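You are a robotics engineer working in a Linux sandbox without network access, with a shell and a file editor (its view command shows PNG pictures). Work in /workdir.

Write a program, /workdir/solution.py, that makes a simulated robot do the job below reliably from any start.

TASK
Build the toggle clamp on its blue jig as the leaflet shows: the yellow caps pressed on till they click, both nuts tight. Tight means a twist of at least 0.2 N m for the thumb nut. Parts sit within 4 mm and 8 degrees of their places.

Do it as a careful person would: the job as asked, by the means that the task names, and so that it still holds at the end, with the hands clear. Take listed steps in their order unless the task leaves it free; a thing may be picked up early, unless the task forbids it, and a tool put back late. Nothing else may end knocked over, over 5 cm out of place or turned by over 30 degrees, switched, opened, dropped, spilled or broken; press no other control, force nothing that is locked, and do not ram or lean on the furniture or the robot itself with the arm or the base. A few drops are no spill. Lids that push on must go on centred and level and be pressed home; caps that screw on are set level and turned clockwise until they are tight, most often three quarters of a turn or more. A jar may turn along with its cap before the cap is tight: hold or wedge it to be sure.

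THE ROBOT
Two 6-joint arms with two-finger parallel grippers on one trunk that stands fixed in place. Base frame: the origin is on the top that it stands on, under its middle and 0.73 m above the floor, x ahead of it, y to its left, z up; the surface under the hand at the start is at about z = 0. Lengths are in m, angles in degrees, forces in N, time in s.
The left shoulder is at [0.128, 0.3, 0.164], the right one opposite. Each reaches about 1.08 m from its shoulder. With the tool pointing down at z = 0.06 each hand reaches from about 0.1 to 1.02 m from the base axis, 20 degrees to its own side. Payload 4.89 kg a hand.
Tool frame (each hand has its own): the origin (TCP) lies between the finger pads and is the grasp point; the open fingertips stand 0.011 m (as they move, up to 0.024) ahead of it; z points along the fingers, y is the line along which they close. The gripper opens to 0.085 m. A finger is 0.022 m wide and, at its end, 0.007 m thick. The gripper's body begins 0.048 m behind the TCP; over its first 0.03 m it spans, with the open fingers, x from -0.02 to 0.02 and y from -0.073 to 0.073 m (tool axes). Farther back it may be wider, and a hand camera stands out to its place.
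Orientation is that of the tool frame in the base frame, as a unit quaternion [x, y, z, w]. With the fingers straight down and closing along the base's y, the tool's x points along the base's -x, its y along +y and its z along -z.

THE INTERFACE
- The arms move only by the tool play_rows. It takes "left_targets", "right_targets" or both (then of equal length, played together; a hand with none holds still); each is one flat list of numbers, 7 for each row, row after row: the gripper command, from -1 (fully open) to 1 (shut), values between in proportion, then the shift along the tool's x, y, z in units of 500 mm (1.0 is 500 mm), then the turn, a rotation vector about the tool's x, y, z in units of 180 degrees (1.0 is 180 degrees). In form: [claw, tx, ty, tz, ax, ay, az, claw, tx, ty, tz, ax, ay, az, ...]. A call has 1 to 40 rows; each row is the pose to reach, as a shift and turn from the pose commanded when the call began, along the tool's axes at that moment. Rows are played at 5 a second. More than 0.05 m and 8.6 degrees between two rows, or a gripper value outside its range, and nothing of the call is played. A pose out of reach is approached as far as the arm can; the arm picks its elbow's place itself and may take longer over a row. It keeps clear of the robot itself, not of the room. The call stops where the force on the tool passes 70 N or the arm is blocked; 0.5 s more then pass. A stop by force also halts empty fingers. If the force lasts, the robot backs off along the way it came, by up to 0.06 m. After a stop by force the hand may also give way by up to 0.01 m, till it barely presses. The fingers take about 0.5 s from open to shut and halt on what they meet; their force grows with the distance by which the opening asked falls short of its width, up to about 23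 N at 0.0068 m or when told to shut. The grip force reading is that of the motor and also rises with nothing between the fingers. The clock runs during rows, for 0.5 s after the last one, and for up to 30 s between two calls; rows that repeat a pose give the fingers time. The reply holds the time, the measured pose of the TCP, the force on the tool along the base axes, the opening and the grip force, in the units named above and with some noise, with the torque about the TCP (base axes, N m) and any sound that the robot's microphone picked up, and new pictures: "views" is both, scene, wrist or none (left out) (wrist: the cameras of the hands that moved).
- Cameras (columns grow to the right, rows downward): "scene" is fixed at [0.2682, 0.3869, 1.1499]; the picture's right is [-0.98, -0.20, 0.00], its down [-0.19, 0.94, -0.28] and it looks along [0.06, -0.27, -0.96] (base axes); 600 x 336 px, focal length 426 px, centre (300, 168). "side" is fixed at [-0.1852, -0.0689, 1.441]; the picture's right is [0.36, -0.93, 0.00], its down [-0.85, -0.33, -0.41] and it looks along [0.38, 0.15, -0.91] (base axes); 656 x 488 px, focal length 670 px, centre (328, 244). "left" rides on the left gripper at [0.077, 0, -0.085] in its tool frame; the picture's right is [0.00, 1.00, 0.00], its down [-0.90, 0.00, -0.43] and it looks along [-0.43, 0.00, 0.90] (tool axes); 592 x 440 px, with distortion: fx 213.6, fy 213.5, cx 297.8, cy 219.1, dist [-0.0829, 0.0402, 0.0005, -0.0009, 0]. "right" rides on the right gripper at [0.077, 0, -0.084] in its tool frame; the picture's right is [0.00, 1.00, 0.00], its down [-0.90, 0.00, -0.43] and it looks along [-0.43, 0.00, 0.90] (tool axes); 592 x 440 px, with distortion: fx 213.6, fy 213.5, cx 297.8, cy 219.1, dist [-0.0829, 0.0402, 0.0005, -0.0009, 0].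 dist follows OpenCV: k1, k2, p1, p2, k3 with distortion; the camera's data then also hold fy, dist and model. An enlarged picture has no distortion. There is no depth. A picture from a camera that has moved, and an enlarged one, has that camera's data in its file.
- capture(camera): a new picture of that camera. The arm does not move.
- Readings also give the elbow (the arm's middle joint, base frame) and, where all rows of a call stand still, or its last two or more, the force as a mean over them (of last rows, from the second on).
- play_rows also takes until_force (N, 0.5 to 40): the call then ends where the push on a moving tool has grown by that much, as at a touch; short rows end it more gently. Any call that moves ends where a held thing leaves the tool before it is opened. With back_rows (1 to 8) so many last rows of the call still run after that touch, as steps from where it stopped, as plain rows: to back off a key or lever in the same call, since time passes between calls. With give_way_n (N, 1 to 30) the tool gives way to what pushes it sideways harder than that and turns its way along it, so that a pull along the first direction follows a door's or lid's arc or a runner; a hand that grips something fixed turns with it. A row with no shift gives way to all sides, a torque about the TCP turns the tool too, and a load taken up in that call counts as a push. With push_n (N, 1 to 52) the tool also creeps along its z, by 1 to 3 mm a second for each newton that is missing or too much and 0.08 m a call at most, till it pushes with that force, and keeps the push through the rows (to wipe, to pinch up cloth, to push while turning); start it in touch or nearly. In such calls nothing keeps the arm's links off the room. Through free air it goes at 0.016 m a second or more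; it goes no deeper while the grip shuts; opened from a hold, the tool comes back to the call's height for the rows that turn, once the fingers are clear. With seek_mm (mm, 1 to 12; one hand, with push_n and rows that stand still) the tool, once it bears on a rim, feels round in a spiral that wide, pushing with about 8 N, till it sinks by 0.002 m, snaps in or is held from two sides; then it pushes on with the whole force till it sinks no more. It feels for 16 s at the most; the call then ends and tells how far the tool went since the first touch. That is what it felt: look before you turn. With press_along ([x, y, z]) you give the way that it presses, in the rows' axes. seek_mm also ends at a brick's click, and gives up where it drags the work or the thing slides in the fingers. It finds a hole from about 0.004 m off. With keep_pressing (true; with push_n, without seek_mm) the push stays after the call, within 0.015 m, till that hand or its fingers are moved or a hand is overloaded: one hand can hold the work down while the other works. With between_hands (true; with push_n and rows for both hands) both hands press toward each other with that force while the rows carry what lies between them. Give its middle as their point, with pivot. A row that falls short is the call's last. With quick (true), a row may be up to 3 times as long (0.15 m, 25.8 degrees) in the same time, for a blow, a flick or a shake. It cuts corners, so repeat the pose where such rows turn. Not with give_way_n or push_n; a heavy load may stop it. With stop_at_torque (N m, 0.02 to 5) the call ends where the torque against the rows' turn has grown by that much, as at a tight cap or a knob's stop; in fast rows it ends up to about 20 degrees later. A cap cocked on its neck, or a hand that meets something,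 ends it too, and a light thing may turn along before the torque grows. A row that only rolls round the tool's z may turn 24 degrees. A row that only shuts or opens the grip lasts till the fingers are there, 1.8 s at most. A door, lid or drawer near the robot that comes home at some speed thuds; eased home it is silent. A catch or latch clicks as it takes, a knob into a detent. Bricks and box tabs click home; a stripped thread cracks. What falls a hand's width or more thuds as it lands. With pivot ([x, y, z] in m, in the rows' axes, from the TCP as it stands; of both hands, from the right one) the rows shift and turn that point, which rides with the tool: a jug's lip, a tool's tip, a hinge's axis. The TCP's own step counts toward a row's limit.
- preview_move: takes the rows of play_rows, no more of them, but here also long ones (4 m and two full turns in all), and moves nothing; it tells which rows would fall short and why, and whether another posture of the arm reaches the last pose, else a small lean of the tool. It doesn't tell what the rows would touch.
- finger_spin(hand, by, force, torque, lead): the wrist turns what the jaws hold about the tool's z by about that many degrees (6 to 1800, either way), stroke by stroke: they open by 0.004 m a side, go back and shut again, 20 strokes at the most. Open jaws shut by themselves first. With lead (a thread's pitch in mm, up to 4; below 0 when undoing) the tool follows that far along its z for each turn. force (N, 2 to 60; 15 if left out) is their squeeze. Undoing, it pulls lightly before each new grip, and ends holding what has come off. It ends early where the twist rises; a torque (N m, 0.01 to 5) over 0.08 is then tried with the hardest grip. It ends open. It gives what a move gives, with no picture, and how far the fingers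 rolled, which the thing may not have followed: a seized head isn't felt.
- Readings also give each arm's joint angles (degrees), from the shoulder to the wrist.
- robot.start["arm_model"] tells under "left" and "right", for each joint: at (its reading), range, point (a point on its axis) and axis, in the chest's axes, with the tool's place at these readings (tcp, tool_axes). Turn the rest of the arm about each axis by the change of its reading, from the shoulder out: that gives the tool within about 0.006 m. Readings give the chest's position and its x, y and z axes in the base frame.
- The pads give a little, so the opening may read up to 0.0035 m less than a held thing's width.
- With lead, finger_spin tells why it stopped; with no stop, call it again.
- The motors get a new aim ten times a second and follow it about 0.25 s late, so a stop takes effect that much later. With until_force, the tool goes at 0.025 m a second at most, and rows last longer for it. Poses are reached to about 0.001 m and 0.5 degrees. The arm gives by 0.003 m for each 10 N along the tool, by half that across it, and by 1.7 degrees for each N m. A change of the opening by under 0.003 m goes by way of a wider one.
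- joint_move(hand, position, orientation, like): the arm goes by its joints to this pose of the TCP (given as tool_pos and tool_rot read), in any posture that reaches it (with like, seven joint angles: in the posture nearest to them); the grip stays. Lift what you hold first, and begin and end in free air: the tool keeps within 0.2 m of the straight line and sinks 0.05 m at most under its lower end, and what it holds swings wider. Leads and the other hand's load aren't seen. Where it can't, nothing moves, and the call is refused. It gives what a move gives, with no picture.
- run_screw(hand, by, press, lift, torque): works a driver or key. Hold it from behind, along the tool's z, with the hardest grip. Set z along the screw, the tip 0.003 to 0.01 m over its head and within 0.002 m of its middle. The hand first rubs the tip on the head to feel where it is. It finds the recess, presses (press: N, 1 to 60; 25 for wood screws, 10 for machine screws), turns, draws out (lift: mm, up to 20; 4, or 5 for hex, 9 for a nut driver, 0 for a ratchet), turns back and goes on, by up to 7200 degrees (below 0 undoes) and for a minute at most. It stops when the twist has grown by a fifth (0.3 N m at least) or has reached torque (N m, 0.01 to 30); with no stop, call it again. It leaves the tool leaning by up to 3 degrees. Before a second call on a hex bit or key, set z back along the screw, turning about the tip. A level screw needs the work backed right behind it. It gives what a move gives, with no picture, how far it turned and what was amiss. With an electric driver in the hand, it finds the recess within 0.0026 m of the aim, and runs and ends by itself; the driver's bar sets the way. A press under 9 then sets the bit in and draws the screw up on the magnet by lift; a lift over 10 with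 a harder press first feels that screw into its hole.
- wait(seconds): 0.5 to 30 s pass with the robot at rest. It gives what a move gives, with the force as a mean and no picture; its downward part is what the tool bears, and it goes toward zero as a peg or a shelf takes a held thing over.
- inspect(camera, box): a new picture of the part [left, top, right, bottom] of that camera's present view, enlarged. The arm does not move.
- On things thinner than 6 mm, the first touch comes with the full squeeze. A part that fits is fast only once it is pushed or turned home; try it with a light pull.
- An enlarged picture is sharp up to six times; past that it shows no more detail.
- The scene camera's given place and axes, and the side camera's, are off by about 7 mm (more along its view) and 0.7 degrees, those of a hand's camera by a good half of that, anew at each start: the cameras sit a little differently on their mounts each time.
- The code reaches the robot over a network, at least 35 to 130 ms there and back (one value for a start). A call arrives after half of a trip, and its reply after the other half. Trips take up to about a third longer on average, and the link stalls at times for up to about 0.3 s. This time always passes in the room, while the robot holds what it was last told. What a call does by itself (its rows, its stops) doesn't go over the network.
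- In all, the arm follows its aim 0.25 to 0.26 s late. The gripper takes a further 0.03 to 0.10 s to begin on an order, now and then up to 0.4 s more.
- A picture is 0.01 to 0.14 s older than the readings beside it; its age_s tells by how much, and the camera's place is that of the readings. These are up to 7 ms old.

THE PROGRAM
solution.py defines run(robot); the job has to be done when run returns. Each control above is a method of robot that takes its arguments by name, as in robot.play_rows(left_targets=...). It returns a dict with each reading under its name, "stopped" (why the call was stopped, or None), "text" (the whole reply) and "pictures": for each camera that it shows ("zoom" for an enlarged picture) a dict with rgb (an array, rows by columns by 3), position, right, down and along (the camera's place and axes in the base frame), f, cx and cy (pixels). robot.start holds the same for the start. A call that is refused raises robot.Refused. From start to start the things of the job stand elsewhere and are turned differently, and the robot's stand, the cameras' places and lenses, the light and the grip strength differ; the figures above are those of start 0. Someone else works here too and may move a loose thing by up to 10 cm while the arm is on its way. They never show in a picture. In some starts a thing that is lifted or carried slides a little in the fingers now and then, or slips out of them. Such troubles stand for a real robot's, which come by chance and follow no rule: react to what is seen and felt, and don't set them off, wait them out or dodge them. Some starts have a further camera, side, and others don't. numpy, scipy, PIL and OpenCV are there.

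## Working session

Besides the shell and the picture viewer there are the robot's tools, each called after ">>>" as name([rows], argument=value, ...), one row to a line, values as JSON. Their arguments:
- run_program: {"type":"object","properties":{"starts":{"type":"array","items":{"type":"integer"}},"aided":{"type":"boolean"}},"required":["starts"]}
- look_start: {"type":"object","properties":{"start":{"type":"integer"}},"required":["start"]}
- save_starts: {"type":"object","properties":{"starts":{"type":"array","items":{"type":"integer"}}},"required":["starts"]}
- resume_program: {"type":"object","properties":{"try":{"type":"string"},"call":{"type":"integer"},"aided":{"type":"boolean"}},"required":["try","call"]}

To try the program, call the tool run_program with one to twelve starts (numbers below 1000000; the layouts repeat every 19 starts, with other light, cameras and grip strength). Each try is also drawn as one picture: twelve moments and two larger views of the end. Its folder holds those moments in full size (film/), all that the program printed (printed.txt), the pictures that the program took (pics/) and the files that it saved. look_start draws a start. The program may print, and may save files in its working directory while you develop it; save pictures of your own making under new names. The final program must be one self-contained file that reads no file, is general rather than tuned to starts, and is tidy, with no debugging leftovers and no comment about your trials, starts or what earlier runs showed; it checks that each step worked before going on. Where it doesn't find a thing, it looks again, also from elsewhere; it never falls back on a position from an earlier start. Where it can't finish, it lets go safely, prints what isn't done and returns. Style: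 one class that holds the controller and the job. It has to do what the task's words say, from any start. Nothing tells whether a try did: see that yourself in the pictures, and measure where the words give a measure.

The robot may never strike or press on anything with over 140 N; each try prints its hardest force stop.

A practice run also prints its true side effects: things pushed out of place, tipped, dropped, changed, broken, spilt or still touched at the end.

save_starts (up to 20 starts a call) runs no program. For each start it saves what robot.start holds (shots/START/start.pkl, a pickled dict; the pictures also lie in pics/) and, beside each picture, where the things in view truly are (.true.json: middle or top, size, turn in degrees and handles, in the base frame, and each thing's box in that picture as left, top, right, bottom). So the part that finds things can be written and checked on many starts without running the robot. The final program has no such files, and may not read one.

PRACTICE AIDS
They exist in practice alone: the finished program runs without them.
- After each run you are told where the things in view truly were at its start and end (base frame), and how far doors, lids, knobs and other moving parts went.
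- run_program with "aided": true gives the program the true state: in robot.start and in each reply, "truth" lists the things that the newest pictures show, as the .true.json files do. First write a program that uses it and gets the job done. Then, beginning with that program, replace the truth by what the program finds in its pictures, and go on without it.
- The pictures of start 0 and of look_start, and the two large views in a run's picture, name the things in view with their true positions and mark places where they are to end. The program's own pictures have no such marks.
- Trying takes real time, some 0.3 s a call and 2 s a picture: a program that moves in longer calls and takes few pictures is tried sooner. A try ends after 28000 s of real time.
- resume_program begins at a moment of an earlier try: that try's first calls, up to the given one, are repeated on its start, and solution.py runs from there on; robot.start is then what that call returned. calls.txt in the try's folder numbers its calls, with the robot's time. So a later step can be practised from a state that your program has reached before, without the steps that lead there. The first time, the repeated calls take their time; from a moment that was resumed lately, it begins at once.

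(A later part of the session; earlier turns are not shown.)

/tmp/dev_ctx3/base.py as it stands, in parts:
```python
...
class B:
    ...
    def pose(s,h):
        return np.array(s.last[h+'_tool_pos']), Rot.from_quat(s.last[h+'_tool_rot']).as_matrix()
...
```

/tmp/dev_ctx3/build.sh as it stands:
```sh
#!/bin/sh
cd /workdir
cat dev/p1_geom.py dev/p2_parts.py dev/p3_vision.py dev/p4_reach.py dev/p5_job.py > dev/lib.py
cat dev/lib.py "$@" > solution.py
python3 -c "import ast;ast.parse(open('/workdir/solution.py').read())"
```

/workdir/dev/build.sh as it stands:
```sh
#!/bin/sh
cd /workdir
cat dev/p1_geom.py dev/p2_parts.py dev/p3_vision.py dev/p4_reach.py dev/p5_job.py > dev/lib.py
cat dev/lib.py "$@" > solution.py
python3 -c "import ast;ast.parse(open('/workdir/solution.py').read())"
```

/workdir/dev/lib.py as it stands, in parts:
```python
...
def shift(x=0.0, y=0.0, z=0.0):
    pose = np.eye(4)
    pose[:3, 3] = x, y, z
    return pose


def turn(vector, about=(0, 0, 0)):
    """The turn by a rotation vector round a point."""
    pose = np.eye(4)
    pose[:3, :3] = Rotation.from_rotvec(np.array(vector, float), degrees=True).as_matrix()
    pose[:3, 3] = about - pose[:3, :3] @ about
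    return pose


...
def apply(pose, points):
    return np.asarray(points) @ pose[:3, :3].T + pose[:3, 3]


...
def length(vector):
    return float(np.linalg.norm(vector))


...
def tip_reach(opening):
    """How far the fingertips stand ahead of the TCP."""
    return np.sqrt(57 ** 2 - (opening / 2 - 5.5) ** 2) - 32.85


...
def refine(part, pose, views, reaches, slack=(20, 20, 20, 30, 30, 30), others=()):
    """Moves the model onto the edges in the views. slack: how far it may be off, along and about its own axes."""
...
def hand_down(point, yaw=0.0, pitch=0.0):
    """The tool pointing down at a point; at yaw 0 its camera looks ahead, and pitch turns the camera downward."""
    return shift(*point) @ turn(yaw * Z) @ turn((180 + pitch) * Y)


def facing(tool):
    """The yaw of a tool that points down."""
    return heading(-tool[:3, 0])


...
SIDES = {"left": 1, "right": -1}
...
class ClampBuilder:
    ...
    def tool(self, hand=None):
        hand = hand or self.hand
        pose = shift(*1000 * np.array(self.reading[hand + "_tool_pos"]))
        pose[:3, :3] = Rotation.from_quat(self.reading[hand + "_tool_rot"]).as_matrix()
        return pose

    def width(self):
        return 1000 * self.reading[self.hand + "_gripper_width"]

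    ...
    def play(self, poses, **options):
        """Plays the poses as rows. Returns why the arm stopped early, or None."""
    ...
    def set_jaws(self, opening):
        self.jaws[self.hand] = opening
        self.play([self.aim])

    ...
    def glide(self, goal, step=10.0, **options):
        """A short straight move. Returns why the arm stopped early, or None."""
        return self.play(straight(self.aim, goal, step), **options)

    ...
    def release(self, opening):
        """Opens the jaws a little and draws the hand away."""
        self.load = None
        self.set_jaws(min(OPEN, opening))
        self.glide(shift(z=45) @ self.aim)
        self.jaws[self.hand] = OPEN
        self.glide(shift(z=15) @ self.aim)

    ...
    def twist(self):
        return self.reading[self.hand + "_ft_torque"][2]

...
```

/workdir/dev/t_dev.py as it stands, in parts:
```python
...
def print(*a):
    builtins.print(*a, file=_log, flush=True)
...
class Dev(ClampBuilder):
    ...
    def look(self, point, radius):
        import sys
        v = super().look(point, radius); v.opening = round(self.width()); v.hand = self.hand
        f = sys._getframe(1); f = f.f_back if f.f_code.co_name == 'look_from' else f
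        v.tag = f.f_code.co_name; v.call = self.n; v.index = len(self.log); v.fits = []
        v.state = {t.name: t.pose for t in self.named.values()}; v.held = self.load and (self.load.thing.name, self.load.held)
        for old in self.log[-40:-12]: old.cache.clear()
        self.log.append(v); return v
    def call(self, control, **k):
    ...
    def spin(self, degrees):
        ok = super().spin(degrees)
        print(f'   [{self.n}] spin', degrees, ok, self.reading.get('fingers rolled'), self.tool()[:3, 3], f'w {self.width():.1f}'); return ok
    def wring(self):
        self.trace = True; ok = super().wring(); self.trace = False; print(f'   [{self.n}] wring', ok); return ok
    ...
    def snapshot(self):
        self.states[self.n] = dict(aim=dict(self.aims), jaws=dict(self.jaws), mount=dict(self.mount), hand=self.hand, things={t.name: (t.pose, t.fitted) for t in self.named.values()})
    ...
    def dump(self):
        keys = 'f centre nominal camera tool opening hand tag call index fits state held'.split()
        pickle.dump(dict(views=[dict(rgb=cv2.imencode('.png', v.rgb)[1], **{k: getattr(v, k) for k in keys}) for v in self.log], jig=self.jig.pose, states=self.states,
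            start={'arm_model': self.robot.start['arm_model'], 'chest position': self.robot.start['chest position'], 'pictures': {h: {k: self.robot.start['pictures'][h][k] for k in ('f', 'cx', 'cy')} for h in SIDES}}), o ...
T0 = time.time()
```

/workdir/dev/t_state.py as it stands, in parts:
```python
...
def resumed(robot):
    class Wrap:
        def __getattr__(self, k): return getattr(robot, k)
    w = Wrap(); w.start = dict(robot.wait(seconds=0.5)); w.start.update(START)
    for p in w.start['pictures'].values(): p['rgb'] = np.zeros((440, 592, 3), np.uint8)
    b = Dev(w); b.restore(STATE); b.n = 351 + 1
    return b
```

>>> run_program(starts=[73,76,53,77], aided=true)

```text
start 73: the program ran to its end; ended at 1401 s after 666 calls; force stops 0; side effects: none; picture: runs/027_start73/film.png
truly, at the start (base frame, m): clamp foot middle [0.215, 0.349, 0.032], turned 13.0 degrees; clamp arm middle [0.424, 0.347, 0.025], turned -96.0 degrees; short link middle [0.334, 0.362, 0.023], turned -6.0 degrees; clamp handle middle [0.481, -0.382, 0.017], turned 139.0 degrees; cover strap middle [0.294, -0.395, 0.014], turned -139.0 degrees; pivot cap middle [0.082, -0.175, 0.006], turned 66.0 degrees; pivot cap middle [0.579, -0.057, 0.006], turned 44.0 degrees; thumb nut middle [0.203, -0.336, 0.009], turned 38.0 degrees; thumb nut middle [0.184, -0.262, 0.007], turned -54.0 degrees; toggle clamp leaflet middle [0.645, 0.31, 0.133], turned -90.0 degrees
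truly, at the end (base frame, m): clamp foot middle [0.298, -0.038, 0.047], turned -90.0 degrees; clamp arm middle [0.349, 0.037, 0.045], turned -90.0 degrees; short link middle [0.333, -0.069, 0.045], turned -90.0 degrees; clamp handle middle [0.386, -0.085, 0.047], turned -91.0 degrees; cover strap middle [0.312, -0.038, 0.05], turned 89.0 degrees; pivot cap middle [0.343, -0.022, 0.059], turned 51.0 degrees; pivot cap middle [0.354, -0.063, 0.059], turned 47.0 degrees; thumb nut middle [0.313, 0.0, 0.066], turned 41.0 degrees; thumb nut middle [0.312, -0.075, 0.066], turned -33.0 degrees; clamp jig middle [0.35, -0.03, 0.025], turned -90.0 degrees; toggle clamp kit board middle [0.373, -0.03, 0.006], turned -90.0 degrees

start 76: the program ran to its end; ended at 1504 s after 635 calls; force stops 0; side effects: none; picture: runs/027_start76/film.png
truly, at the start (base frame, m): clamp foot middle [0.297, 0.333, 0.032], turned -127.0 degrees; clamp arm middle [0.548, 0.133, 0.023], turned 4.0 degrees; short link middle [0.186, 0.391, 0.015], turned -58.0 degrees; clamp handle middle [0.425, -0.276, 0.017], turned 178.0 degrees; cover strap middle [0.553, 0.015, 0.014], turned -134.0 degrees; pivot cap middle [0.22, 0.167, 0.016], turned -20.0 degrees; pivot cap middle [0.169, 0.097, 0.006], turned 34.0 degrees; thumb nut middle [0.235, -0.194, 0.017], turned -79.0 degrees; thumb nut middle [0.42, -0.169, 0.017], turned 70.0 degrees; toggle clamp leaflet middle [0.649, 0.43, 0.133], turned -91.0 degrees; clamp jig middle [0.35, 0.07, 0.025], turned -90.0 degrees; toggle clamp kit board middle [0.373, 0.07, 0.006], turned -90.0 degrees
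truly, at the end (base frame, m): clamp foot middle [0.299, 0.063, 0.047], turned -91.0 degrees; clamp arm middle [0.351, 0.138, 0.045], turned -90.0 degrees; short link middle [0.334, 0.032, 0.045], turned -91.0 degrees; clamp handle middle [0.387, 0.016, 0.047], turned -91.0 degrees; cover strap middle [0.314, 0.063, 0.05], turned -91.0 degrees; pivot cap middle [0.355, 0.038, 0.059], turned -52.0 degrees; pivot cap middle [0.344, 0.079, 0.059], turned -4.0 degrees; thumb nut middle [0.313, 0.026, 0.066], turned -71.0 degrees; thumb nut middle [0.314, 0.101, 0.066], turned 67.0 degrees; clamp jig middle [0.351, 0.071, 0.025], turned -90.0 degrees; toggle clamp kit board middle [0.373, 0.07, 0.006], turned -90.0 degrees

start 53: the program ran to its end; ended at 1180 s after 585 calls; force stops 0; side effects: none; picture: runs/027_start53/film.png
truly, at the start (base frame, m): clamp foot middle [0.233, 0.364, 0.03], turned 6.0 degrees; clamp arm middle [0.301, 0.225, 0.025], turned -8.0 degrees; short link middle [0.521, 0.039, 0.025], turned 96.0 degrees; clamp handle middle [0.383, -0.282, 0.017], turned -165.0 degrees; cover strap middle [0.177, -0.251, 0.008], turned 50.0 degrees; pivot cap middle [0.215, -0.007, 0.016], turned 1.0 degrees; pivot cap middle [0.543, -0.105, 0.008], turned -92.0 degrees; thumb nut middle [0.337, -0.378, 0.017], turned 96.0 degrees; thumb nut middle [0.229, -0.369, 0.017], turned -1.0 degrees; toggle clamp leaflet middle [0.645, 0.31, 0.133], turned -90.0 degrees; toggle clamp kit board middle [0.373, -0.03, 0.006], turned -90.0 degrees; clamp jig middle [0.35, -0.03, 0.025], turned -90.0 degrees
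truly, at the end (base frame, m): clamp foot middle [0.299, -0.038, 0.047], turned -91.0 degrees; clamp arm middle [0.351, 0.037, 0.045], turned -90.0 degrees; short link middle [0.334, -0.069, 0.045], turned -90.0 degrees; clamp handle middle [0.388, -0.085, 0.047], turned -91.0 degrees; cover strap middle [0.314, -0.038, 0.05], turned -91.0 degrees; pivot cap middle [0.345, -0.022, 0.059], turned -5.0 degrees; pivot cap middle [0.355, -0.062, 0.059], turned 21.0 degrees; thumb nut middle [0.315, -0.001, 0.066], turned 136.0 degrees; thumb nut middle [0.313, -0.076, 0.066], turned -8.0 degrees; clamp jig middle [0.351, -0.03, 0.025], turned -90.0 degrees; toggle clamp kit board middle [0.373, -0.03, 0.006], turned -90.0 degrees

start 77: the program ran to its end; ended at 1069 s after 561 calls; force stops 0; side effects: none; picture: runs/027_start77/film.png
truly, at the start (base frame, m): clamp foot middle [0.179, 0.134, 0.028], turned -60.0 degrees; clamp arm middle [0.322, 0.387, 0.025], turned -128.0 degrees; short link middle [0.303, 0.26, 0.025], turned -148.0 degrees; clamp handle middle [0.533, -0.25, 0.017], turned -95.0 degrees; cover strap middle [0.393, -0.18, 0.018], turned -90.0 degrees; pivot cap middle [0.437, -0.203, 0.016], turned -7.0 degrees; pivot cap middle [0.48, 0.035, 0.016], turned -38.0 degrees; thumb nut middle [0.501, -0.094, 0.018], turned -91.0 degrees; thumb nut middle [0.331, -0.32, 0.009], turned -109.0 degrees; toggle clamp leaflet middle [0.648, 0.398, 0.133], turned -90.0 degrees
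truly, at the end (base frame, m): clamp foot middle [0.299, 0.062, 0.047], turned -91.0 degrees; clamp arm middle [0.35, 0.137, 0.045], turned -90.0 degrees; short link middle [0.334, 0.031, 0.045], turned -91.0 degrees; clamp handle middle [0.387, 0.015, 0.047], turned -90.0 degrees; cover strap middle [0.313, 0.062, 0.05], turned 89.0 degrees; pivot cap middle [0.344, 0.078, 0.059], turned 28.0 degrees; pivot cap middle [0.355, 0.037, 0.059], turned -29.0 degrees; thumb nut middle [0.314, 0.1, 0.066], turned -130.0 degrees; thumb nut middle [0.313, 0.025, 0.066], turned -52.0 degrees; clamp jig middle [0.35, 0.07, 0.025], turned -90.0 degrees; toggle clamp kit board middle [0.373, 0.07, 0.006], turned -90.0 degrees
```

```bash
cd /workdir; for s in 73 76 53 77; do echo "=== $s"; sed -n '/^The clamp\|^Not done/,$p' runs/027_start$s/log.txt | cut -c1-130; done
```

```text
=== 73
The clamp is built: both caps clicked, both nuts are tight.
left nut left
base: w 24.2 grip 23.1 T0 0.02 | 0.200 0.160 0.090 0.090 F [-0.9, 0.6, -0.4] w 25.1 [50.0, -32.0] [49.0, -32.0]
dz -3: w 24.4 grip 22.8 T0 0.03 | 0.260 0.170 0.130 0.140 F [-0.2, 1.1, 0.5] w 25.2 [49.0, -32.0] [48.0, -32.0]
dz -5.5: w 24.3 grip 22.5 T0 0.03 | 0.170 0.170 0.110 0.070 F [-0.3, -0.8, -0.6] w 24.8 [48.0, -32.0] [48.0, -32.0]
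dz 3: w 24.5 grip 23.0 T0 0.01 | 0.210 0.190 0.090 0.050 F [0.9, 2.2, 0.7] w 25.8 [48.0, -32.0] [47.0, -32.0]
dx 3: w 24.3 grip 22.8 T0 0.06 | 0.230 0.150 0.090 0.100 F [-0.2, 0.4, -1.1] w 25.6 [47.0, -32.0] [46.0, -32.0]
dx -3: w 24.2 grip 22.9 T0 -0.03 | 0.220 0.110 0.090 0.070 F [-0.6, 0.0, 0.1] w 25.5 [46.0, -32.0] [46.0, -32.0]
dy 2: w 24.5 grip 23.3 T0 -0.11 | 0.220 0.180 0.070 0.070 F [-4.2, -1.1, 0.0] w 25.8 [46.0, -32.0] [45.0, -32.0]
rx 4: w 25.2 grip 23.0 T0 -0.02 | 0.220 0.100 0.170 0.100 F [0.0, 0.5, -2.9] w 26.3 [45.0, -32.0] [45.0, -32.0]
base: w 24.8 grip 22.6 T0 -0.08 | 0.160 0.200 0.160 0.090 F [0.6, -0.3, -0.5] w 25.5 [45.0, -32.0] [44.0, -32.0]
left nut right
base: w 25.0 grip 23.0 T0 -0.02 | -0.060 0.180 0.140 0.130 F [0.3, 0.1, 0.6] w 25.6 [44.0, -32.0] [44.0, -32.0]
dz -3: w 25.3 grip 22.6 T0 -0.01 | -0.060 0.190 0.180 0.100 F [0.4, 0.5, -0.4] w 25.7 [44.0, -32.0] [44.0, -32.0]
dz -5.5: w 25.2 grip 22.9 T0 0.02 | -0.060 0.110 0.190 0.070 F [0.0, -1.2, 0.1] w 25.4 [44.0, -32.0] [43.0, -32.0]
dz 3: w 25.2 grip 22.6 T0 -0.05 | -0.040 0.090 0.190 0.120 F [0.5, 0.2, -0.2] w 25.4 [43.0, -32.0] [43.0, -32.0]
dx 3: w 25.2 grip 22.8 T0 -0.01 | -0.050 0.180 0.150 0.160 F [-0.2, -0.1, 0.4] w 25.5 [43.0, -32.0] [43.0, -32.0]
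dx -3: w 25.2 grip 23.1 T0 0.01 | 0.040 0.240 0.230 0.180 F [1.2, -0.3, -0.3] w 25.3 [43.0, -32.0] [42.0, -32.0]
dy 2: w 25.2 grip 23.1 T0 -0.05 | -0.020 0.160 0.190 0.150 F [6.0, -1.7, 0.3] w 25.5 [42.0, -32.0] [42.0, -32.0]
rx 4: w 26.0 grip 22.4 T0 -0.03 | -0.040 0.110 0.120 0.180 F [-1.0, 0.0, -3.7] w 25.8 [42.0, -32.0] [42.0, -32.0]
base: w 25.2 grip 22.6 T0 -0.02 | -0.040 0.120 0.260 0.150 F [-0.1, 0.6, -0.2] w 25.2 [42.0, -32.0] [41.0, -32.0]
right nut left
base: w 25.2 grip 22.6 T0 -0.08 | 0.010 0.220 0.180 0.110 F [0.0, -0.9, -0.5] w 25.7 [41.0, -32.0] [41.0, -33.0]
right nut right
base: w 25.1 grip 23.0 T0 0.04 | 0.140 0.050 0.010 -0.010 F [0.4, 0.4, -0.5] w 24.9 [41.0, -33.0] [41.0, -33.0]
end 626 1401.2 2691 cpu 214
=== 76
The clamp is built: both caps clicked, both nuts are tight.
left nut left
base: w 25.4 grip 21.5 T0 0.02 | 0.080 0.260 0.210 0.170 F [-2.6, -4.8, -0.1] w 25.3 [-70.0, 70.0] [-70.0, 70.0]
dz -3: w 25.1 grip 21.8 T0 -0.03 | 0.140 0.240 0.210 0.170 F [-3.2, -3.3, 0.2] w 25.6 [-70.0, 70.0] [-70.0, 69.0]
dz -5.5: w 25.2 grip 21.8 T0 0.00 | 0.060 0.280 0.230 0.150 F [-3.1, -3.5, -0.1] w 25.3 [-70.0, 69.0] [-70.0, 69.0]
dz 3: w 25.2 grip 21.8 T0 -0.01 | -0.010 0.220 0.120 0.130 F [-1.3, -2.7, 0.8] w 25.4 [-70.0, 69.0] [-70.0, 69.0]
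dx 3: w 25.1 grip 21.8 T0 -0.05 | -0.070 0.180 0.130 0.110 F [-3.2, -0.8, 1.3] w 25.8 [-70.0, 69.0] [-70.0, 68.0]
dx -3: w 25.2 grip 21.7 T0 -0.02 | -0.050 0.270 0.220 0.170 F [-0.7, -2.3, -0.5] w 25.6 [-70.0, 68.0] [-70.0, 68.0]
dy 2: w 25.3 grip 21.2 T0 -0.10 | -0.160 0.190 0.120 0.100 F [-3.9, -7.2, 1.0] w 25.6 [-70.0, 68.0] [-70.0, 67.0]
rx 4: w 25.9 grip 21.4 T0 -0.02 | -0.020 0.160 0.160 0.160 F [-3.8, -3.6, 2.9] w 26.1 [-70.0, 68.0] [-70.0, 67.0]
base: w 25.3 grip 21.6 T0 0.02 | 0.030 0.150 0.270 0.190 F [-0.7, 1.0, 1.1] w 25.7 [-70.0, 67.0] [-71.0, 67.0]
left nut right
base: w 25.6 grip 21.3 T0 -0.01 | 0.100 0.020 -0.010 0.140 F [-0.1, 0.6, 0.1] w 24.5 [-71.0, 67.0] [-70.0, 67.0]
dz -3: w 25.4 grip 21.7 T0 0.02 | 0.110 0.040 -0.020 0.170 F [0.7, -0.7, -0.2] w 24.2 [-70.0, 67.0] [-70.0, 67.0]
dz -5.5: w 25.1 grip 21.7 T0 0.03 | 0.130 0.060 0.040 0.100 F [1.3, -0.6, -2.5] w 24.5 [-70.0, 67.0] [-71.0, 67.0]
dz 3: w 25.3 grip 22.1 T0 0.02 | 0.120 0.020 -0.030 0.080 F [0.5, 0.0, -1.2] w 24.5 [-70.0, 67.0] [-70.0, 67.0]
dx 3: w 25.5 grip 21.9 T0 0.02 | 0.080 0.030 -0.030 0.160 F [-1.3, 0.0, -0.1] w 24.5 [-70.0, 67.0] [-70.0, 67.0]
dx -3: w 25.5 grip 21.3 T0 0.04 | 0.160 0.110 0.010 0.250 F [-0.7, 0.5, 0.2] w 24.6 [-70.0, 67.0] [-70.0, 67.0]
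dy 2: w 25.7 grip 22.1 T0 0.05 | 0.200 0.070 0.020 0.200 F [6.1, -0.7, -0.2] w 24.2 [-70.0, 67.0] [-70.0, 67.0]
rx 4: w 25.8 grip 21.7 T0 0.04 | 0.150 0.050 -0.010 0.140 F [0.0, 0.3, 0.6] w 24.8 [-70.0, 67.0] [-70.0, 67.0]
base: w 25.7 grip 22.0 T0 0.02 | 0.190 0.100 0.030 0.150 F [0.7, 0.0, 0.9] w 24.5 [-70.0, 67.0] [-70.0, 67.0]
right nut left
base: w 24.7 grip 21.9 T0 -0.07 | 0.110 0.110 0.120 0.090 F [-0.5, -0.5, 1.0] w 25.7 [-70.0, 67.0] [-70.0, 67.0]
right nut right
base: w 25.7 grip 21.9 T0 -0.01 | 0.100 0.020 -0.090 0.110 F [-2.9, 0.7, 0.6] w 24.5 [-70.0, 67.0] [-71.0, 67.0]
end 595 1504.4 2965 cpu 92
=== 53
The clamp is built: both caps clicked, both nuts are tight.
left nut left
base: w 25.5 grip 26.7 T0 -0.02 | -0.100 0.060 0.170 0.140 F [2.1, 1.3, 1.8] w 25.0 [143.0, -7.0] [142.0, -7.0]
dz -3: w 25.6 grip 26.5 T0 -0.04 | 0.000 0.050 0.210 0.190 F [3.9, 0.5, -0.5] w 25.2 [142.0, -7.0] [141.0, -7.0]
dz -5.5: w 25.6 grip 26.5 T0 0.00 | 0.030 0.020 0.140 0.150 F [5.9, 0.0, -0.6] w 25.3 [141.0, -7.0] [140.0, -7.0]
dz 3: w 25.7 grip 26.9 T0 0.03 | 0.000 -0.050 0.190 0.210 F [0.6, 0.6, -0.4] w 25.3 [140.0, -7.0] [139.0, -7.0]
dx 3: w 25.7 grip 26.8 T0 0.00 | -0.020 -0.040 0.180 0.200 F [2.0, 2.0, 1.0] w 25.2 [139.0, -7.0] [139.0, -7.0]
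dx -3: w 25.5 grip 27.1 T0 0.02 | 0.080 -0.060 0.130 0.140 F [1.9, -2.0, 0.4] w 24.9 [139.0, -7.0] [138.0, -7.0]
dy 2: w 25.6 grip 27.0 T0 -0.02 | 0.040 -0.080 0.130 0.210 F [-5.0, -1.0, 0.9] w 24.6 [138.0, -7.0] [138.0, -7.0]
rx 4: w 26.2 grip 26.7 T0 0.06 | 0.010 -0.030 0.140 0.280 F [3.4, 2.5, -3.1] w 25.2 [138.0, -7.0] [138.0, -7.0]
base: w 25.5 grip 26.5 T0 -0.02 | 0.060 -0.110 0.100 0.250 F [2.7, 1.7, -0.3] w 24.8 [138.0, -7.0] [137.0, -7.0]
left nut right
base: w 25.2 grip 26.9 T0 0.04 | 0.150 0.100 0.010 0.060 F [-4.6, 1.4, 1.3] w 24.4 [137.0, -7.0] [137.0, -7.0]
dz -3: w 25.1 grip 26.8 T0 0.05 | 0.110 0.070 0.020 0.110 F [-5.6, -0.6, -0.1] w 24.7 [137.0, -7.0] [137.0, -7.0]
dz -5.5: w 25.2 grip 26.4 T0 -0.01 | 0.140 0.090 0.090 0.130 F [-2.1, 2.8, 0.5] w 24.4 [137.0, -7.0] [137.0, -7.0]
dz 3: w 25.4 grip 26.8 T0 -0.01 | 0.090 0.040 -0.010 0.000 F [-3.4, 1.3, -0.4] w 24.2 [137.0, -7.0] [137.0, -7.0]
dx 3: w 25.2 grip 27.1 T0 0.04 | 0.110 0.050 -0.030 0.030 F [-1.6, -1.1, -0.7] w 24.5 [137.0, -7.0] [137.0, -7.0]
dx -3: w 25.0 grip 26.6 T0 0.02 | 0.160 0.080 0.000 0.080 F [-4.7, 1.1, 0.5] w 24.7 [137.0, -6.0] [136.0, -7.0]
dy 2: w 25.2 grip 26.8 T0 0.09 | 0.150 0.060 -0.030 0.070 F [3.1, -2.2, -0.4] w 24.4 [136.0, -7.0] [137.0, -6.0]
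rx 4: w 25.6 grip 26.3 T0 0.06 | 0.150 0.040 0.050 0.080 F [-3.7, 1.9, -0.4] w 24.8 [137.0, -6.0] [136.0, -7.0]
base: w 25.2 grip 27.0 T0 0.05 | 0.150 0.140 -0.040 -0.010 F [-3.3, 0.8, -0.5] w 24.6 [136.0, -7.0] [136.0, -7.0]
right nut left
base: w 25.6 grip 26.9 T0 0.01 | -0.010 -0.050 0.070 0.170 F [-0.1, -0.6, 0.9] w 24.8 [136.0, -7.0] [136.0, -7.0]
right nut right
base: w 24.4 grip 26.9 T0 0.02 | 0.190 0.200 0.120 0.030 F [2.7, -2.3, -0.2] w 25.4 [136.0, -7.0] [136.0, -8.0]
end 545 1179.7 2383 cpu 165
=== 77
The clamp is built: both caps clicked, both nuts are tight.
left nut left
base: w 25.5 grip 38.2 T0 -0.06 | 0.140 0.220 0.350 0.360 F [2.5, 0.1, 0.6] w 25.3 [-108.0, -43.0] [-118.0, -43.0]
dz -3: w 25.5 grip 37.4 T0 -0.02 | 0.160 -0.050 0.300 0.440 F [-1.0, -0.3, -0.9] w 24.8 [-118.0, -43.0] [-119.0, -43.0]
dz -5.5: w 25.5 grip 37.6 T0 0.08 | 0.190 0.030 0.290 0.350 F [0.3, 0.8, -1.9] w 24.9 [-119.0, -43.0] [-120.0, -43.0]
dz 3: w 25.7 grip 37.7 T0 0.02 | 0.210 0.050 0.130 0.480 F [-0.2, -0.2, -0.1] w 24.7 [-120.0, -43.0] [-120.0, -43.0]
dx 3: w 25.6 grip 37.6 T0 0.10 | 0.230 0.070 0.180 0.350 F [1.6, 2.5, 0.0] w 24.7 [-120.0, -43.0] [-121.0, -43.0]
dx -3: w 25.7 grip 38.0 T0 0.08 | 0.200 0.070 0.180 0.430 F [3.2, 1.9, 0.0] w 24.6 [-121.0, -43.0] [-121.0, -43.0]
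dy 2: w 25.7 grip 38.2 T0 0.02 | 0.210 0.140 0.120 0.430 F [-3.4, -5.0, 0.8] w 24.4 [-121.0, -43.0] [-122.0, -44.0]
rx 4: w 26.0 grip 38.1 T0 0.05 | 0.200 0.120 0.080 0.470 F [-0.8, -0.9, -0.1] w 25.4 [-122.0, -44.0] [-122.0, -43.0]
base: w 25.6 grip 38.1 T0 0.04 | 0.230 0.170 0.030 0.410 F [2.5, 0.3, 0.6] w 24.3 [-122.0, -43.0] [-123.0, -43.0]
left nut right
base: w 24.8 grip 37.6 T0 0.06 | 0.310 0.340 0.230 0.140 F [0.7, 0.3, 0.5] w 25.1 [-123.0, -43.0] [-124.0, -44.0]
dz -3: w 24.3 grip 38.1 T0 0.05 | 0.370 0.260 0.250 0.080 F [-2.6, 0.4, -0.1] w 25.1 [-124.0, -44.0] [-124.0, -44.0]
dz -5.5: w 24.5 grip 38.1 T0 -0.02 | 0.410 0.350 0.260 0.160 F [-0.6, -0.3, -0.1] w 25.3 [-124.0, -44.0] [-125.0, -44.0]
dz 3: w 24.2 grip 38.2 T0 -0.02 | 0.390 0.270 0.260 0.120 F [-0.3, 0.2, 0.5] w 25.4 [-125.0, -44.0] [-126.0, -44.0]
dx 3: w 24.4 grip 38.0 T0 0.07 | 0.500 0.410 0.350 0.200 F [3.2, -1.1, 0.0] w 25.4 [-126.0, -44.0] [-127.0, -44.0]
dx -3: w 24.2 grip 37.3 T0 -0.02 | 0.480 0.410 0.320 0.170 F [1.0, 0.5, 0.2] w 25.7 [-127.0, -44.0] [-128.0, -44.0]
dy 2: w 24.6 grip 37.6 T0 0.01 | 0.470 0.340 0.340 0.220 F [7.3, 0.5, 2.1] w 25.6 [-128.0, -44.0] [-128.0, -43.0]
rx 4: w 25.0 grip 38.0 T0 -0.04 | 0.400 0.350 0.270 0.190 F [0.4, 0.1, 0.1] w 25.8 [-128.0, -43.0] [-129.0, -44.0]
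base: w 24.8 grip 38.0 T0 -0.07 | 0.340 0.430 0.310 0.190 F [-2.9, 1.5, -0.2] w 25.5 [-129.0, -44.0] [-130.0, -44.0]
right nut left
base: w 25.8 grip 37.7 T0 -0.06 | 0.030 0.080 0.240 0.410 F [-0.3, -4.4, 0.2] w 24.6 [-130.0, -44.0] [-130.0, -50.0]
right nut right
base: w 24.4 grip 38.1 T0 -0.03 | 0.390 0.400 0.190 0.260 F [0.3, -0.4, -0.1] w 25.4 [-130.0, -50.0] [-130.0, -52.0]
end 521 1068.7 2145 cpu 76
```

```bash
cd /workdir; for s in 73 76; do echo "=== $s"; sed -n '/== left nut/,/^The clamp\|^Not done/p' runs/027_start$s/log.txt | grep -a "spin\|wring\|  None\|  stopped\|screwed" | sed 's/stopped in row \([0-9]*\).*measured one/STOP\1/' | cut -c1-100; done
```

```text
=== 73
   [313] spin 360 False 360.0 [312.4  -0.4  91.3] w 38.5
   [316] spin 900 False 900.0 [312.9  -0.9  92. ] w 38.5
   [319] spin 900 False 900.0 [312.6  -0.7  90.3] w 39.0
   [322] spin 900 True 58.0 [312.7  -0.7  88.4] w 37.0
       None [0.05, 0.0, 0.05] [0.3, -0.2, -0.4] -58.4 24.9
       None [0.02, -0.01, 0.23] [1.6, -1.7, -0.1] -98.2 25.2
       None [0.0, 0.03, 0.0] [-0.2, 0.2, -0.5] -98.2 37.199999999999996
       None [0.0, 0.04, -0.03] [-0.6, 0.0, 0.3] -58.4 37.199999999999996
   [328] wring False
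   [329] spin 900 True 378.0 [312.5  -0.6  87. ] w 37.7
       None [-0.04, -0.03, -0.01] [1.2, 0.2, -0.9] -96.2 24.400000000000002
       None [0.01, -0.03, 0.28] [-0.3, 0.1, -0.1] -135.7 24.7
       None [-0.01, 0.01, 0.01] [0.2, 0.6, -0.8] -136.3 38.0
       None [-0.01, 0.0, -0.01] [-0.4, -0.1, -0.1] -96.2 38.0
   [335] wring True
   [338] screwed left nut True [ 0.07 -0.23  0.16]
   [377] spin 360 False 360.0 [313.  -75.1  90.7] w 38.2
   [380] spin 900 False 900.0 [312.6 -75.8  91.7] w 38.7
   [383] spin 900 False 900.0 [312.6 -75.7  88.2] w 37.5
       None [-0.02, 0.01, -0.01] [1.7, 0.0, 1.5] -0.8 24.299999999999997
       STOP18 [-0.02, 0.06, 0.01] [0.1, -0.5, -0.7] -34.8 24.7
       None [0.02, 0.0, -0.02] [-0.1, -0.4, 0.2] -34.8 37.699999999999996
       None [-0.02, 0.04, 0.01] [-0.1, 0.4, -0.5] -0.3 37.699999999999996
   [389] wring True
   [392] screwed right nut True [ 0.21 -0.1   0.23]
=== 76
   [256] spin 360 False 360.0 [312.6 100.3  92.3] w 38.8
   [259] spin 900 False 900.0 [313.9 100.5  93.5] w 37.7
   [262] spin 900 False 900.0 [312.8  99.5  88.6] w 37.7
   [265] spin 900 True 792.0 [313.  100.2  86.6] w 37.9
       None [-0.02, -0.06, 0.06] [0.7, 0.0, 0.3] 71.7 24.8
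       None [0.03, 0.03, 0.2] [-0.9, -0.7, 1.1] 32.2 25.2
       None [0.01, -0.02, -0.02] [0.2, 0.9, -0.6] 31.6 38.5
       None [0.0, 0.02, 0.0] [0.6, 0.6, -0.2] 71.9 38.5
   [271] wring False
   [272] spin 900 True 290.0 [312.7 100.   87.9] w 37.7
       None [-0.02, 0.0, 0.04] [0.9, 0.4, 0.9] -10.0 25.7
       None [-0.06, 0.03, 0.16] [0.1, 0.3, 0.1] -49.7 25.7
       None [0.01, 0.01, -0.01] [-0.6, 0.5, 0.7] -50.3 37.699999999999996
       None [-0.04, 0.0, -0.02] [-0.9, -0.1, -0.4] -10.2 37.699999999999996
   [278] wring False
   [279] spin 900 True 131.0 [313.  100.1  87.4] w 39.3
       None [-0.06, -0.05, 0.07] [0.5, 1.0, 0.0] 32.9 24.6
       None [-0.02, 0.0, 0.22] [-0.1, -0.3, -0.3] -6.5 25.0
       None [0.02, 0.05, 0.0] [-0.3, -0.3, -0.2] -7.1 39.1
       None [-0.01, 0.03, 0.03] [0.0, -0.9, -0.3] 33.1 39.1
   [285] wring False
   [286] spin 900 False 900.0 [312.1 100.8  86.4] w 38.1
       None [0.01, 0.02, 0.03] [0.2, 0.7, 0.0] 33.4 24.2
       None [0.07, 0.0, 0.27] [-0.2, 0.5, 0.8] -5.8 24.9
       None [-0.01, -0.01, -0.02] [0.6, -0.7, -1.0] -6.5 37.6
       None [-0.01, 0.01, 0.02] [-0.8, 0.9, -0.1] 33.6 37.6
   [292] wring True
   [295] screwed left nut True [-0.06  0.32  0.02]
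   [315] spin 360 False 360.0 [311.7  24.7  91.2] w 38.5
   [318] spin 900 False 900.0 [312.7  24.4  92.4] w 38.9
   [321] spin 900 False 900.0 [311.9  24.5  88. ] w 38.9
       None [-0.02, -0.01, 0.01] [-0.8, -0.3, 0.0] -26.5 25.7
       None [-0.02, 0.05, 0.19] [-2.8, -0.4, 0.2] -66.1 24.6
       None [0.02, 0.01, 0.0] [-0.1, -0.5, -0.2] -66.6 38.800000000000004
       None [0.0, 0.08, 0.0] [-0.5, -0.3, -0.7] -26.6 38.800000000000004
   [327] wring False
   [328] spin 900 False 900.0 [313.4  25.   86.7] w 37.2
       None [-0.05, 0.03, -0.03] [0.9, 1.4, 0.2] -25.2 24.6
       None [0.05, 0.0, 0.01] [0.4, -1.4, 0.2] -65.1 24.400000000000002
       None [0.0, 0.01, 0.01] [-0.2, -0.7, -0.8] -65.1 37.6
       None [0.01, -0.02, -0.01] [0.1, 0.3, -0.3] -25.1 37.6
   [334] wring False
   [335] spin 900 False 800.0 [312.   26.2  85.7] w 37.6
       None [-0.02, 0.01, 0.02] [-0.2, -1.6, 1.4] -104.3 24.5
       None [0.04, 0.04, -0.01] [-5.5, 3.2, 0.6] -130.4 25.1
       None [-0.03, 0.04, 0.0] [-0.4, -1.1, -0.1] -130.5 37.6
       None [0.01, 0.0, -0.01] [0.4, 0.0, 0.1] -104.6 37.6
   [341] wring False
   [342] spin 900 True 244.0 [312.7  25.3  87.2] w 38.1
       None [-0.02, 0.0, 0.02] [-0.2, -0.3, 0.6] 71.9 24.6
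       None [-0.04, 0.02, 0.27] [-0.3, -0.7, 1.2] 32.0 24.8
       None [0.01, 0.03, 0.03] [0.4, -0.1, -0.1] 31.6 38.199999999999996
       None [-0.04, 0.0, 0.0] [0.2, 0.8, -0.3] 71.8 38.199999999999996
   [348] wring True
   [351] screwed right nut True [-0.2   0.23  0.13]
```

```bash
cd /workdir; sed -n '/== left nut/,/^The clamp\|^Not done/p' runs/027_start77/log.txt | grep -a "spin\|wring\|  None\|  stopped\|screwed" | sed 's/stopped in row \([0-9]*\).*measured one/STOP\1/' | cut -c1-100; grep -n finger_spin runs/027_start77/calls.txt runs/027_start76/calls.txt | cut -d: -f1,3 | cut -c6-; cat > dev/t_wr2.py <<'E'
def run(robot):
    b = resumed(robot)
    b.hand = h = min(SIDES, key=lambda h: b.tool(h)[2, 3]); b.aims = {h: b.tool(h) for h in SIDES}; b.jaws[h] = 38
    def nut(full=False):
        r = robot.inspect(camera=h, box=[200, 150, 400, 300]); T = r['truth']; T = T['things'] if isinstance(T, dict) else T
        T = [t for t in T if 'nut' in t['name'] and length(1000 * np.array(t['centre'][:2]) - base[:2, 3]) < 10]
        return T if full else (T[0]['yaw'], T[0]['centre'][2])
    base = hand_down(b.tool()[:3, 3], facing(b.tool())); print(nut(True))
    # run down gently
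    for _ in range(4):
        r = b.call('finger_spin', hand=h, by=900, lead=1.25, torque=0.05); b.aim = b.tool(); print(r['stopped'], r['fingers rolled'], nut(), b.tool()[2, 3])
        if r['stopped']: break
    base = hand_down((*base[:2, 3], 58.2 + 6.5 + tip_reach(26)), facing(b.tool())); b.jaws[h] = 38; b.glide(base)
    for stroke in range(4):
        b.set_jaws(0); b.play([base] * 3); print('shut', b.twist(), b.width(), nut())
        out = []
        for a in range(3, 46, 3):
            b.play([base @ turn(a * Z)] * 4); out.append(f'{a}:{b.twist():.2f}/{b.width():.1f}/{nut()[0]:.0f}')
            if b.twist() > 0.5: break
        print(' '.join(out)); b.set_jaws(38); print('open', nut()); b.glide(base)
    print([b.call('wait', seconds=1)[h + '_ft_torque'][2] for _ in range(10)])
    print([b.play([base] * 4) or b.twist() for _ in range(10)])
    print([b.play([base]) or b.twist() for _ in range(10)])
    print(b.reading['text'])
E
dev/build.sh dev/t_dev.py dev/t_state.py dev/t_wr2.py
```

```text
   [208] spin 360 False 360.0 [314.5  99.4  90.9] w 38.4
   [211] spin 900 False 900.0 [312.2  99.6  91.6] w 38.4
   [214] spin 900 False 900.0 [312.8  99.2  88.6] w 38.4
   [217] spin 900 True 31.0 [312.7  99.8  89. ] w 38.4
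       None [-0.14, 0.13, 0.05] [-0.6, -0.7, 0.3] -35.6 24.400000000000002
       STOP3 [0.14, -0.1, -0.16] [-0.2, -1.8, -0.2] -37.4 24.400000000000002
       None [-0.01, -0.01, 0.03] [0.6, 0.1, -0.5] -37.4 38.3
       None [0.03, -0.02, 0.01] [0.8, -0.3, -0.3] -35.3 38.3
   [223] wring True
   [226] screwed left nut True [-0.15 -0.98  0.39]
   [269] spin 360 False 360.0 [313.1  24.8  90.6] w 37.6
   [272] spin 900 False 900.0 [312.8  24.9  91.6] w 37.6
   [275] spin 900 False 900.0 [312.1  24.1  90.6] w 37.6
   [278] spin 900 True 11.0 [312.6  24.2  88.7] w 37.6
       None [-0.01, -0.02, -0.01] [0.2, -0.1, 0.9] 65.9 24.6
       STOP3 [0.03, 0.03, -0.16] [0.7, -0.8, 0.9] 64.1 24.6
       None [-0.01, -0.01, 0.03] [0.5, 0.7, -0.2] 64.6 37.8
       None [0.0, 0.02, -0.01] [-0.5, 0.7, -0.2] 66.2 37.8
   [284] wring True
   [287] screwed right nut True [-0.48  0.04 -0.3 ]
027_start77/calls.txt:208 353.2 s finger_spin
027_start77/calls.txt:211 413.0 s finger_spin
027_start77/calls.txt:214 471.9 s finger_spin
027_start77/calls.txt:217 493.1 s finger_spin
027_start77/calls.txt:269 595.0 s finger_spin
027_start77/calls.txt:272 655.5 s finger_spin
027_start77/calls.txt:275 715.1 s finger_spin
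027_start77/calls.txt:278 735.1 s finger_spin
027_start76/calls.txt:256 436.6 s finger_spin
027_start76/calls.txt:259 496.1 s finger_spin
027_start76/calls.txt:262 554.7 s finger_spin
027_start76/calls.txt:265 625.6 s finger_spin
027_start76/calls.txt:272 674.2 s finger_spin
027_start76/calls.txt:279 711.1 s finger_spin
027_start76/calls.txt:286 786.7 s finger_spin
027_start76/calls.txt:315 842.7 s finger_spin
027_start76/calls.txt:318 901.9 s finger_spin
027_start76/calls.txt:321 960.2 s finger_spin
027_start76/calls.txt:328 1036.8 s finger_spin
027_start76/calls.txt:335 1109.0 s finger_spin
027_start76/calls.txt:342 1154.1 s finger_spin
```

>>> resume_program(try="027_start77", call=213, aided=true)

```text
start 77: the program crashed; ended at 343 s after 4 calls; force stops 0; side effects: none; picture: runs/028_start77/film.png
truly, at the start (base frame, m): clamp foot middle [0.179, 0.134, 0.028], turned -60.0 degrees; clamp arm middle [0.322, 0.387, 0.025], turned -128.0 degrees; short link middle [0.303, 0.26, 0.025], turned -148.0 degrees; clamp handle middle [0.533, -0.25, 0.017], turned -95.0 degrees; cover strap middle [0.393, -0.18, 0.018], turned -90.0 degrees; pivot cap middle [0.437, -0.203, 0.016], turned -7.0 degrees; pivot cap middle [0.48, 0.035, 0.016], turned -38.0 degrees; thumb nut middle [0.501, -0.094, 0.018], turned -91.0 degrees; thumb nut middle [0.331, -0.32, 0.009], turned -109.0 degrees; toggle clamp leaflet middle [0.648, 0.398, 0.133], turned -90.0 degrees
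truly, at the end (base frame, m): clamp foot middle [0.298, 0.062, 0.047], turned -90.0 degrees; clamp arm middle [0.35, 0.137, 0.045], turned -90.0 degrees; short link middle [0.303, 0.26, 0.025], turned -148.0 degrees; clamp handle middle [0.444, -0.142, 0.03], turned -62.0 degrees; cover strap middle [0.393, -0.18, 0.018], turned -90.0 degrees; pivot cap middle [0.437, -0.203, 0.016], turned -7.0 degrees; pivot cap middle [0.48, 0.035, 0.016], turned -38.0 degrees; thumb nut middle [0.501, -0.094, 0.018], turned -91.0 degrees; thumb nut middle [0.331, -0.32, 0.009], turned -109.0 degrees; clamp jig middle [0.351, 0.07, 0.025], turned -90.0 degrees; toggle clamp kit board middle [0.373, 0.07, 0.006], turned -90.0 degrees
Traceback (most recent call last):
  File "solution.py", line 1812, in run
    r = b.call('finger_spin', hand=h, by=900, lead=1.25, torque=0.05); b.aim = b.tool(); print(r['stopped'], r['fingers rolled'], nut(), b.tool()[2, 3])
                                                                                                                                  ~~~^^
  File "solution.py", line 1808, in nut
    return T if full else (T[0]['yaw'], T[0]['centre'][2])
                           ~^^^
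IndexError: list index out of range
```

```bash
cd /workdir; cut -c1-700 runs/028_start77/log.txt
```

```text
[]
   [353] STOP finger_spin the jaws are shut, and hold nothing
```

```bash
cd /workdir; cat > dev/t_wr2.py <<'E'
class Probe(Dev):
    def nut(self, full=False):
        r = self.robot.inspect(camera=self.hand, box=[200, 150, 400, 300]); T = r['truth']; T = T['things'] if isinstance(T, dict) else T
        T = [t for t in T if 'nut' in t['name'] and length(1000 * np.array(t['centre'][:2]) - self.tool()[:2, 3]) < 10]
        return T if full else T[0]['yaw'] if T else -999
    def strokes(self, base, count):
        b = self; b.jaws[b.hand] = 38; b.glide(base)
        for stroke in range(count):
            b.set_jaws(0); b.play([base] * 3); out = [f'shut:{b.twist():.2f}/{b.width():.1f}/{b.nut():.0f}']
            for a in range(3, 40, 3):
                b.play([base @ turn(a * Z)] * 4); out.append(f'{a}:{b.twist():.2f}/{b.width():.1f}/{b.nut():.0f}')
                if b.twist() > 0.48: break
            b.set_jaws(38); print(' '.join(out), 'open', b.nut()); b.glide(base)
    def screw_on(self, thing):
        b, h, seat, load = self, self.hand, self.seat(thing), self.load; b.load = None
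        b.spin(360); b.spin(900); print(b.nut(True))
        def centred(height):
            view = b.look(apply(seat, thing.part.centre), 30)
            thing.pose = refine(thing.part, shift(z=height) @ seat, [view], (2, 1.5, 1, 0.7, 0.5), (0.4, 0.4, 5, 0.5, 0.5, 1))
            b.glide(hand_down((*thing.pose[:2, 3], thing.pose[2, 3] + 6.5 + tip_reach(26)), facing(b.aim))); return b.aim
        centred(3)
        for _ in range(4):
            r = b.call('finger_spin', hand=h, by=600, lead=1.25, torque=0.06); b.aim = b.tool(); b.jaws[h] = b.width(); print('gentle', r['stopped'], r['fingers rolled'], b.nut(), b.tool()[2, 3])
            if r['stopped']: break
        base = centred(0); print('height', (thing.pose - seat)[2, 3])
        if thing.name == 'right nut':
            b.spin(900); print(b.reading['stopped'], b.nut()); base = centred(0); b.wring(); print('after wring', b.nut())
        b.strokes(base, 4 if thing.name == 'left nut' else 2)
        print([b.call('wait', seconds=1)[h + '_ft_torque'][2] for _ in range(10)])
        print([b.play([base] * 4) or b.twist() for _ in range(10)])
        print([b.play([base]) or b.twist() for _ in range(10)])
        b.release(36); thing.fitted = True; return True
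def run(robot):
    b = Probe(robot)
    try: b.run()
    except Exception:
        import traceback; print(traceback.format_exc()); raise
    finally: b.snapshot(); print('end', b.n, b.reading['clock'], round(time.time() - T0), 'cpu', round(time.process_time())); b.dump()
E
dev/build.sh dev/t_dev.py dev/t_wr2.py
```

```text
(no output)
```

>>> run_program(starts=[77,76], aided=true)

```text
start 77: the program ran to its end; ended at 924 s after 527 calls; force stops 0; side effects: none; picture: runs/029_start77/film.png
truly, at the start (base frame, m): clamp foot middle [0.179, 0.134, 0.028], turned -60.0 degrees; clamp arm middle [0.322, 0.387, 0.025], turned -128.0 degrees; short link middle [0.303, 0.26, 0.025], turned -148.0 degrees; clamp handle middle [0.533, -0.25, 0.017], turned -95.0 degrees; cover strap middle [0.393, -0.18, 0.018], turned -90.0 degrees; pivot cap middle [0.437, -0.203, 0.016], turned -7.0 degrees; pivot cap middle [0.48, 0.035, 0.016], turned -38.0 degrees; thumb nut middle [0.501, -0.094, 0.018], turned -91.0 degrees; thumb nut middle [0.331, -0.32, 0.009], turned -109.0 degrees; toggle clamp leaflet middle [0.648, 0.398, 0.133], turned -90.0 degrees
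truly, at the end (base frame, m): clamp foot middle [0.299, 0.062, 0.047], turned -91.0 degrees; clamp arm middle [0.35, 0.137, 0.045], turned -90.0 degrees; short link middle [0.334, 0.031, 0.045], turned -90.0 degrees; clamp handle middle [0.387, 0.016, 0.047], turned -90.0 degrees; cover strap middle [0.313, 0.062, 0.05], turned -91.0 degrees; pivot cap middle [0.343, 0.078, 0.059], turned 8.0 degrees; pivot cap middle [0.354, 0.037, 0.059], turned -39.0 degrees; thumb nut middle [0.314, 0.1, 0.066], turned -133.0 degrees; thumb nut middle [0.313, 0.025, 0.066], turned -54.0 degrees

start 76: the program ran to its end; ended at 1096 s after 590 calls; force stops 0; side effects: none; picture: runs/029_start76/film.png
truly, at the start (base frame, m): clamp foot middle [0.297, 0.333, 0.032], turned -127.0 degrees; clamp arm middle [0.548, 0.133, 0.023], turned 4.0 degrees; short link middle [0.186, 0.391, 0.015], turned -58.0 degrees; clamp handle middle [0.425, -0.276, 0.017], turned 178.0 degrees; cover strap middle [0.553, 0.015, 0.014], turned -134.0 degrees; pivot cap middle [0.22, 0.167, 0.016], turned -20.0 degrees; pivot cap middle [0.169, 0.097, 0.006], turned 34.0 degrees; thumb nut middle [0.235, -0.194, 0.017], turned -79.0 degrees; thumb nut middle [0.42, -0.169, 0.017], turned 70.0 degrees; toggle clamp leaflet middle [0.649, 0.43, 0.133], turned -91.0 degrees; clamp jig middle [0.35, 0.07, 0.025], turned -90.0 degrees; toggle clamp kit board middle [0.373, 0.07, 0.006], turned -90.0 degrees
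truly, at the end (base frame, m): clamp foot middle [0.299, 0.063, 0.047], turned -91.0 degrees; clamp arm middle [0.35, 0.137, 0.045], turned -90.0 degrees; short link middle [0.333, 0.031, 0.045], turned -90.0 degrees; clamp handle middle [0.387, 0.015, 0.047], turned -91.0 degrees; cover strap middle [0.313, 0.062, 0.05], turned -91.0 degrees; pivot cap middle [0.354, 0.038, 0.059], turned -46.0 degrees; pivot cap middle [0.344, 0.078, 0.059], turned 0.0 degrees; thumb nut middle [0.313, 0.025, 0.066], turned -72.0 degrees; thumb nut middle [0.314, 0.1, 0.066], turned 74.0 degrees
```

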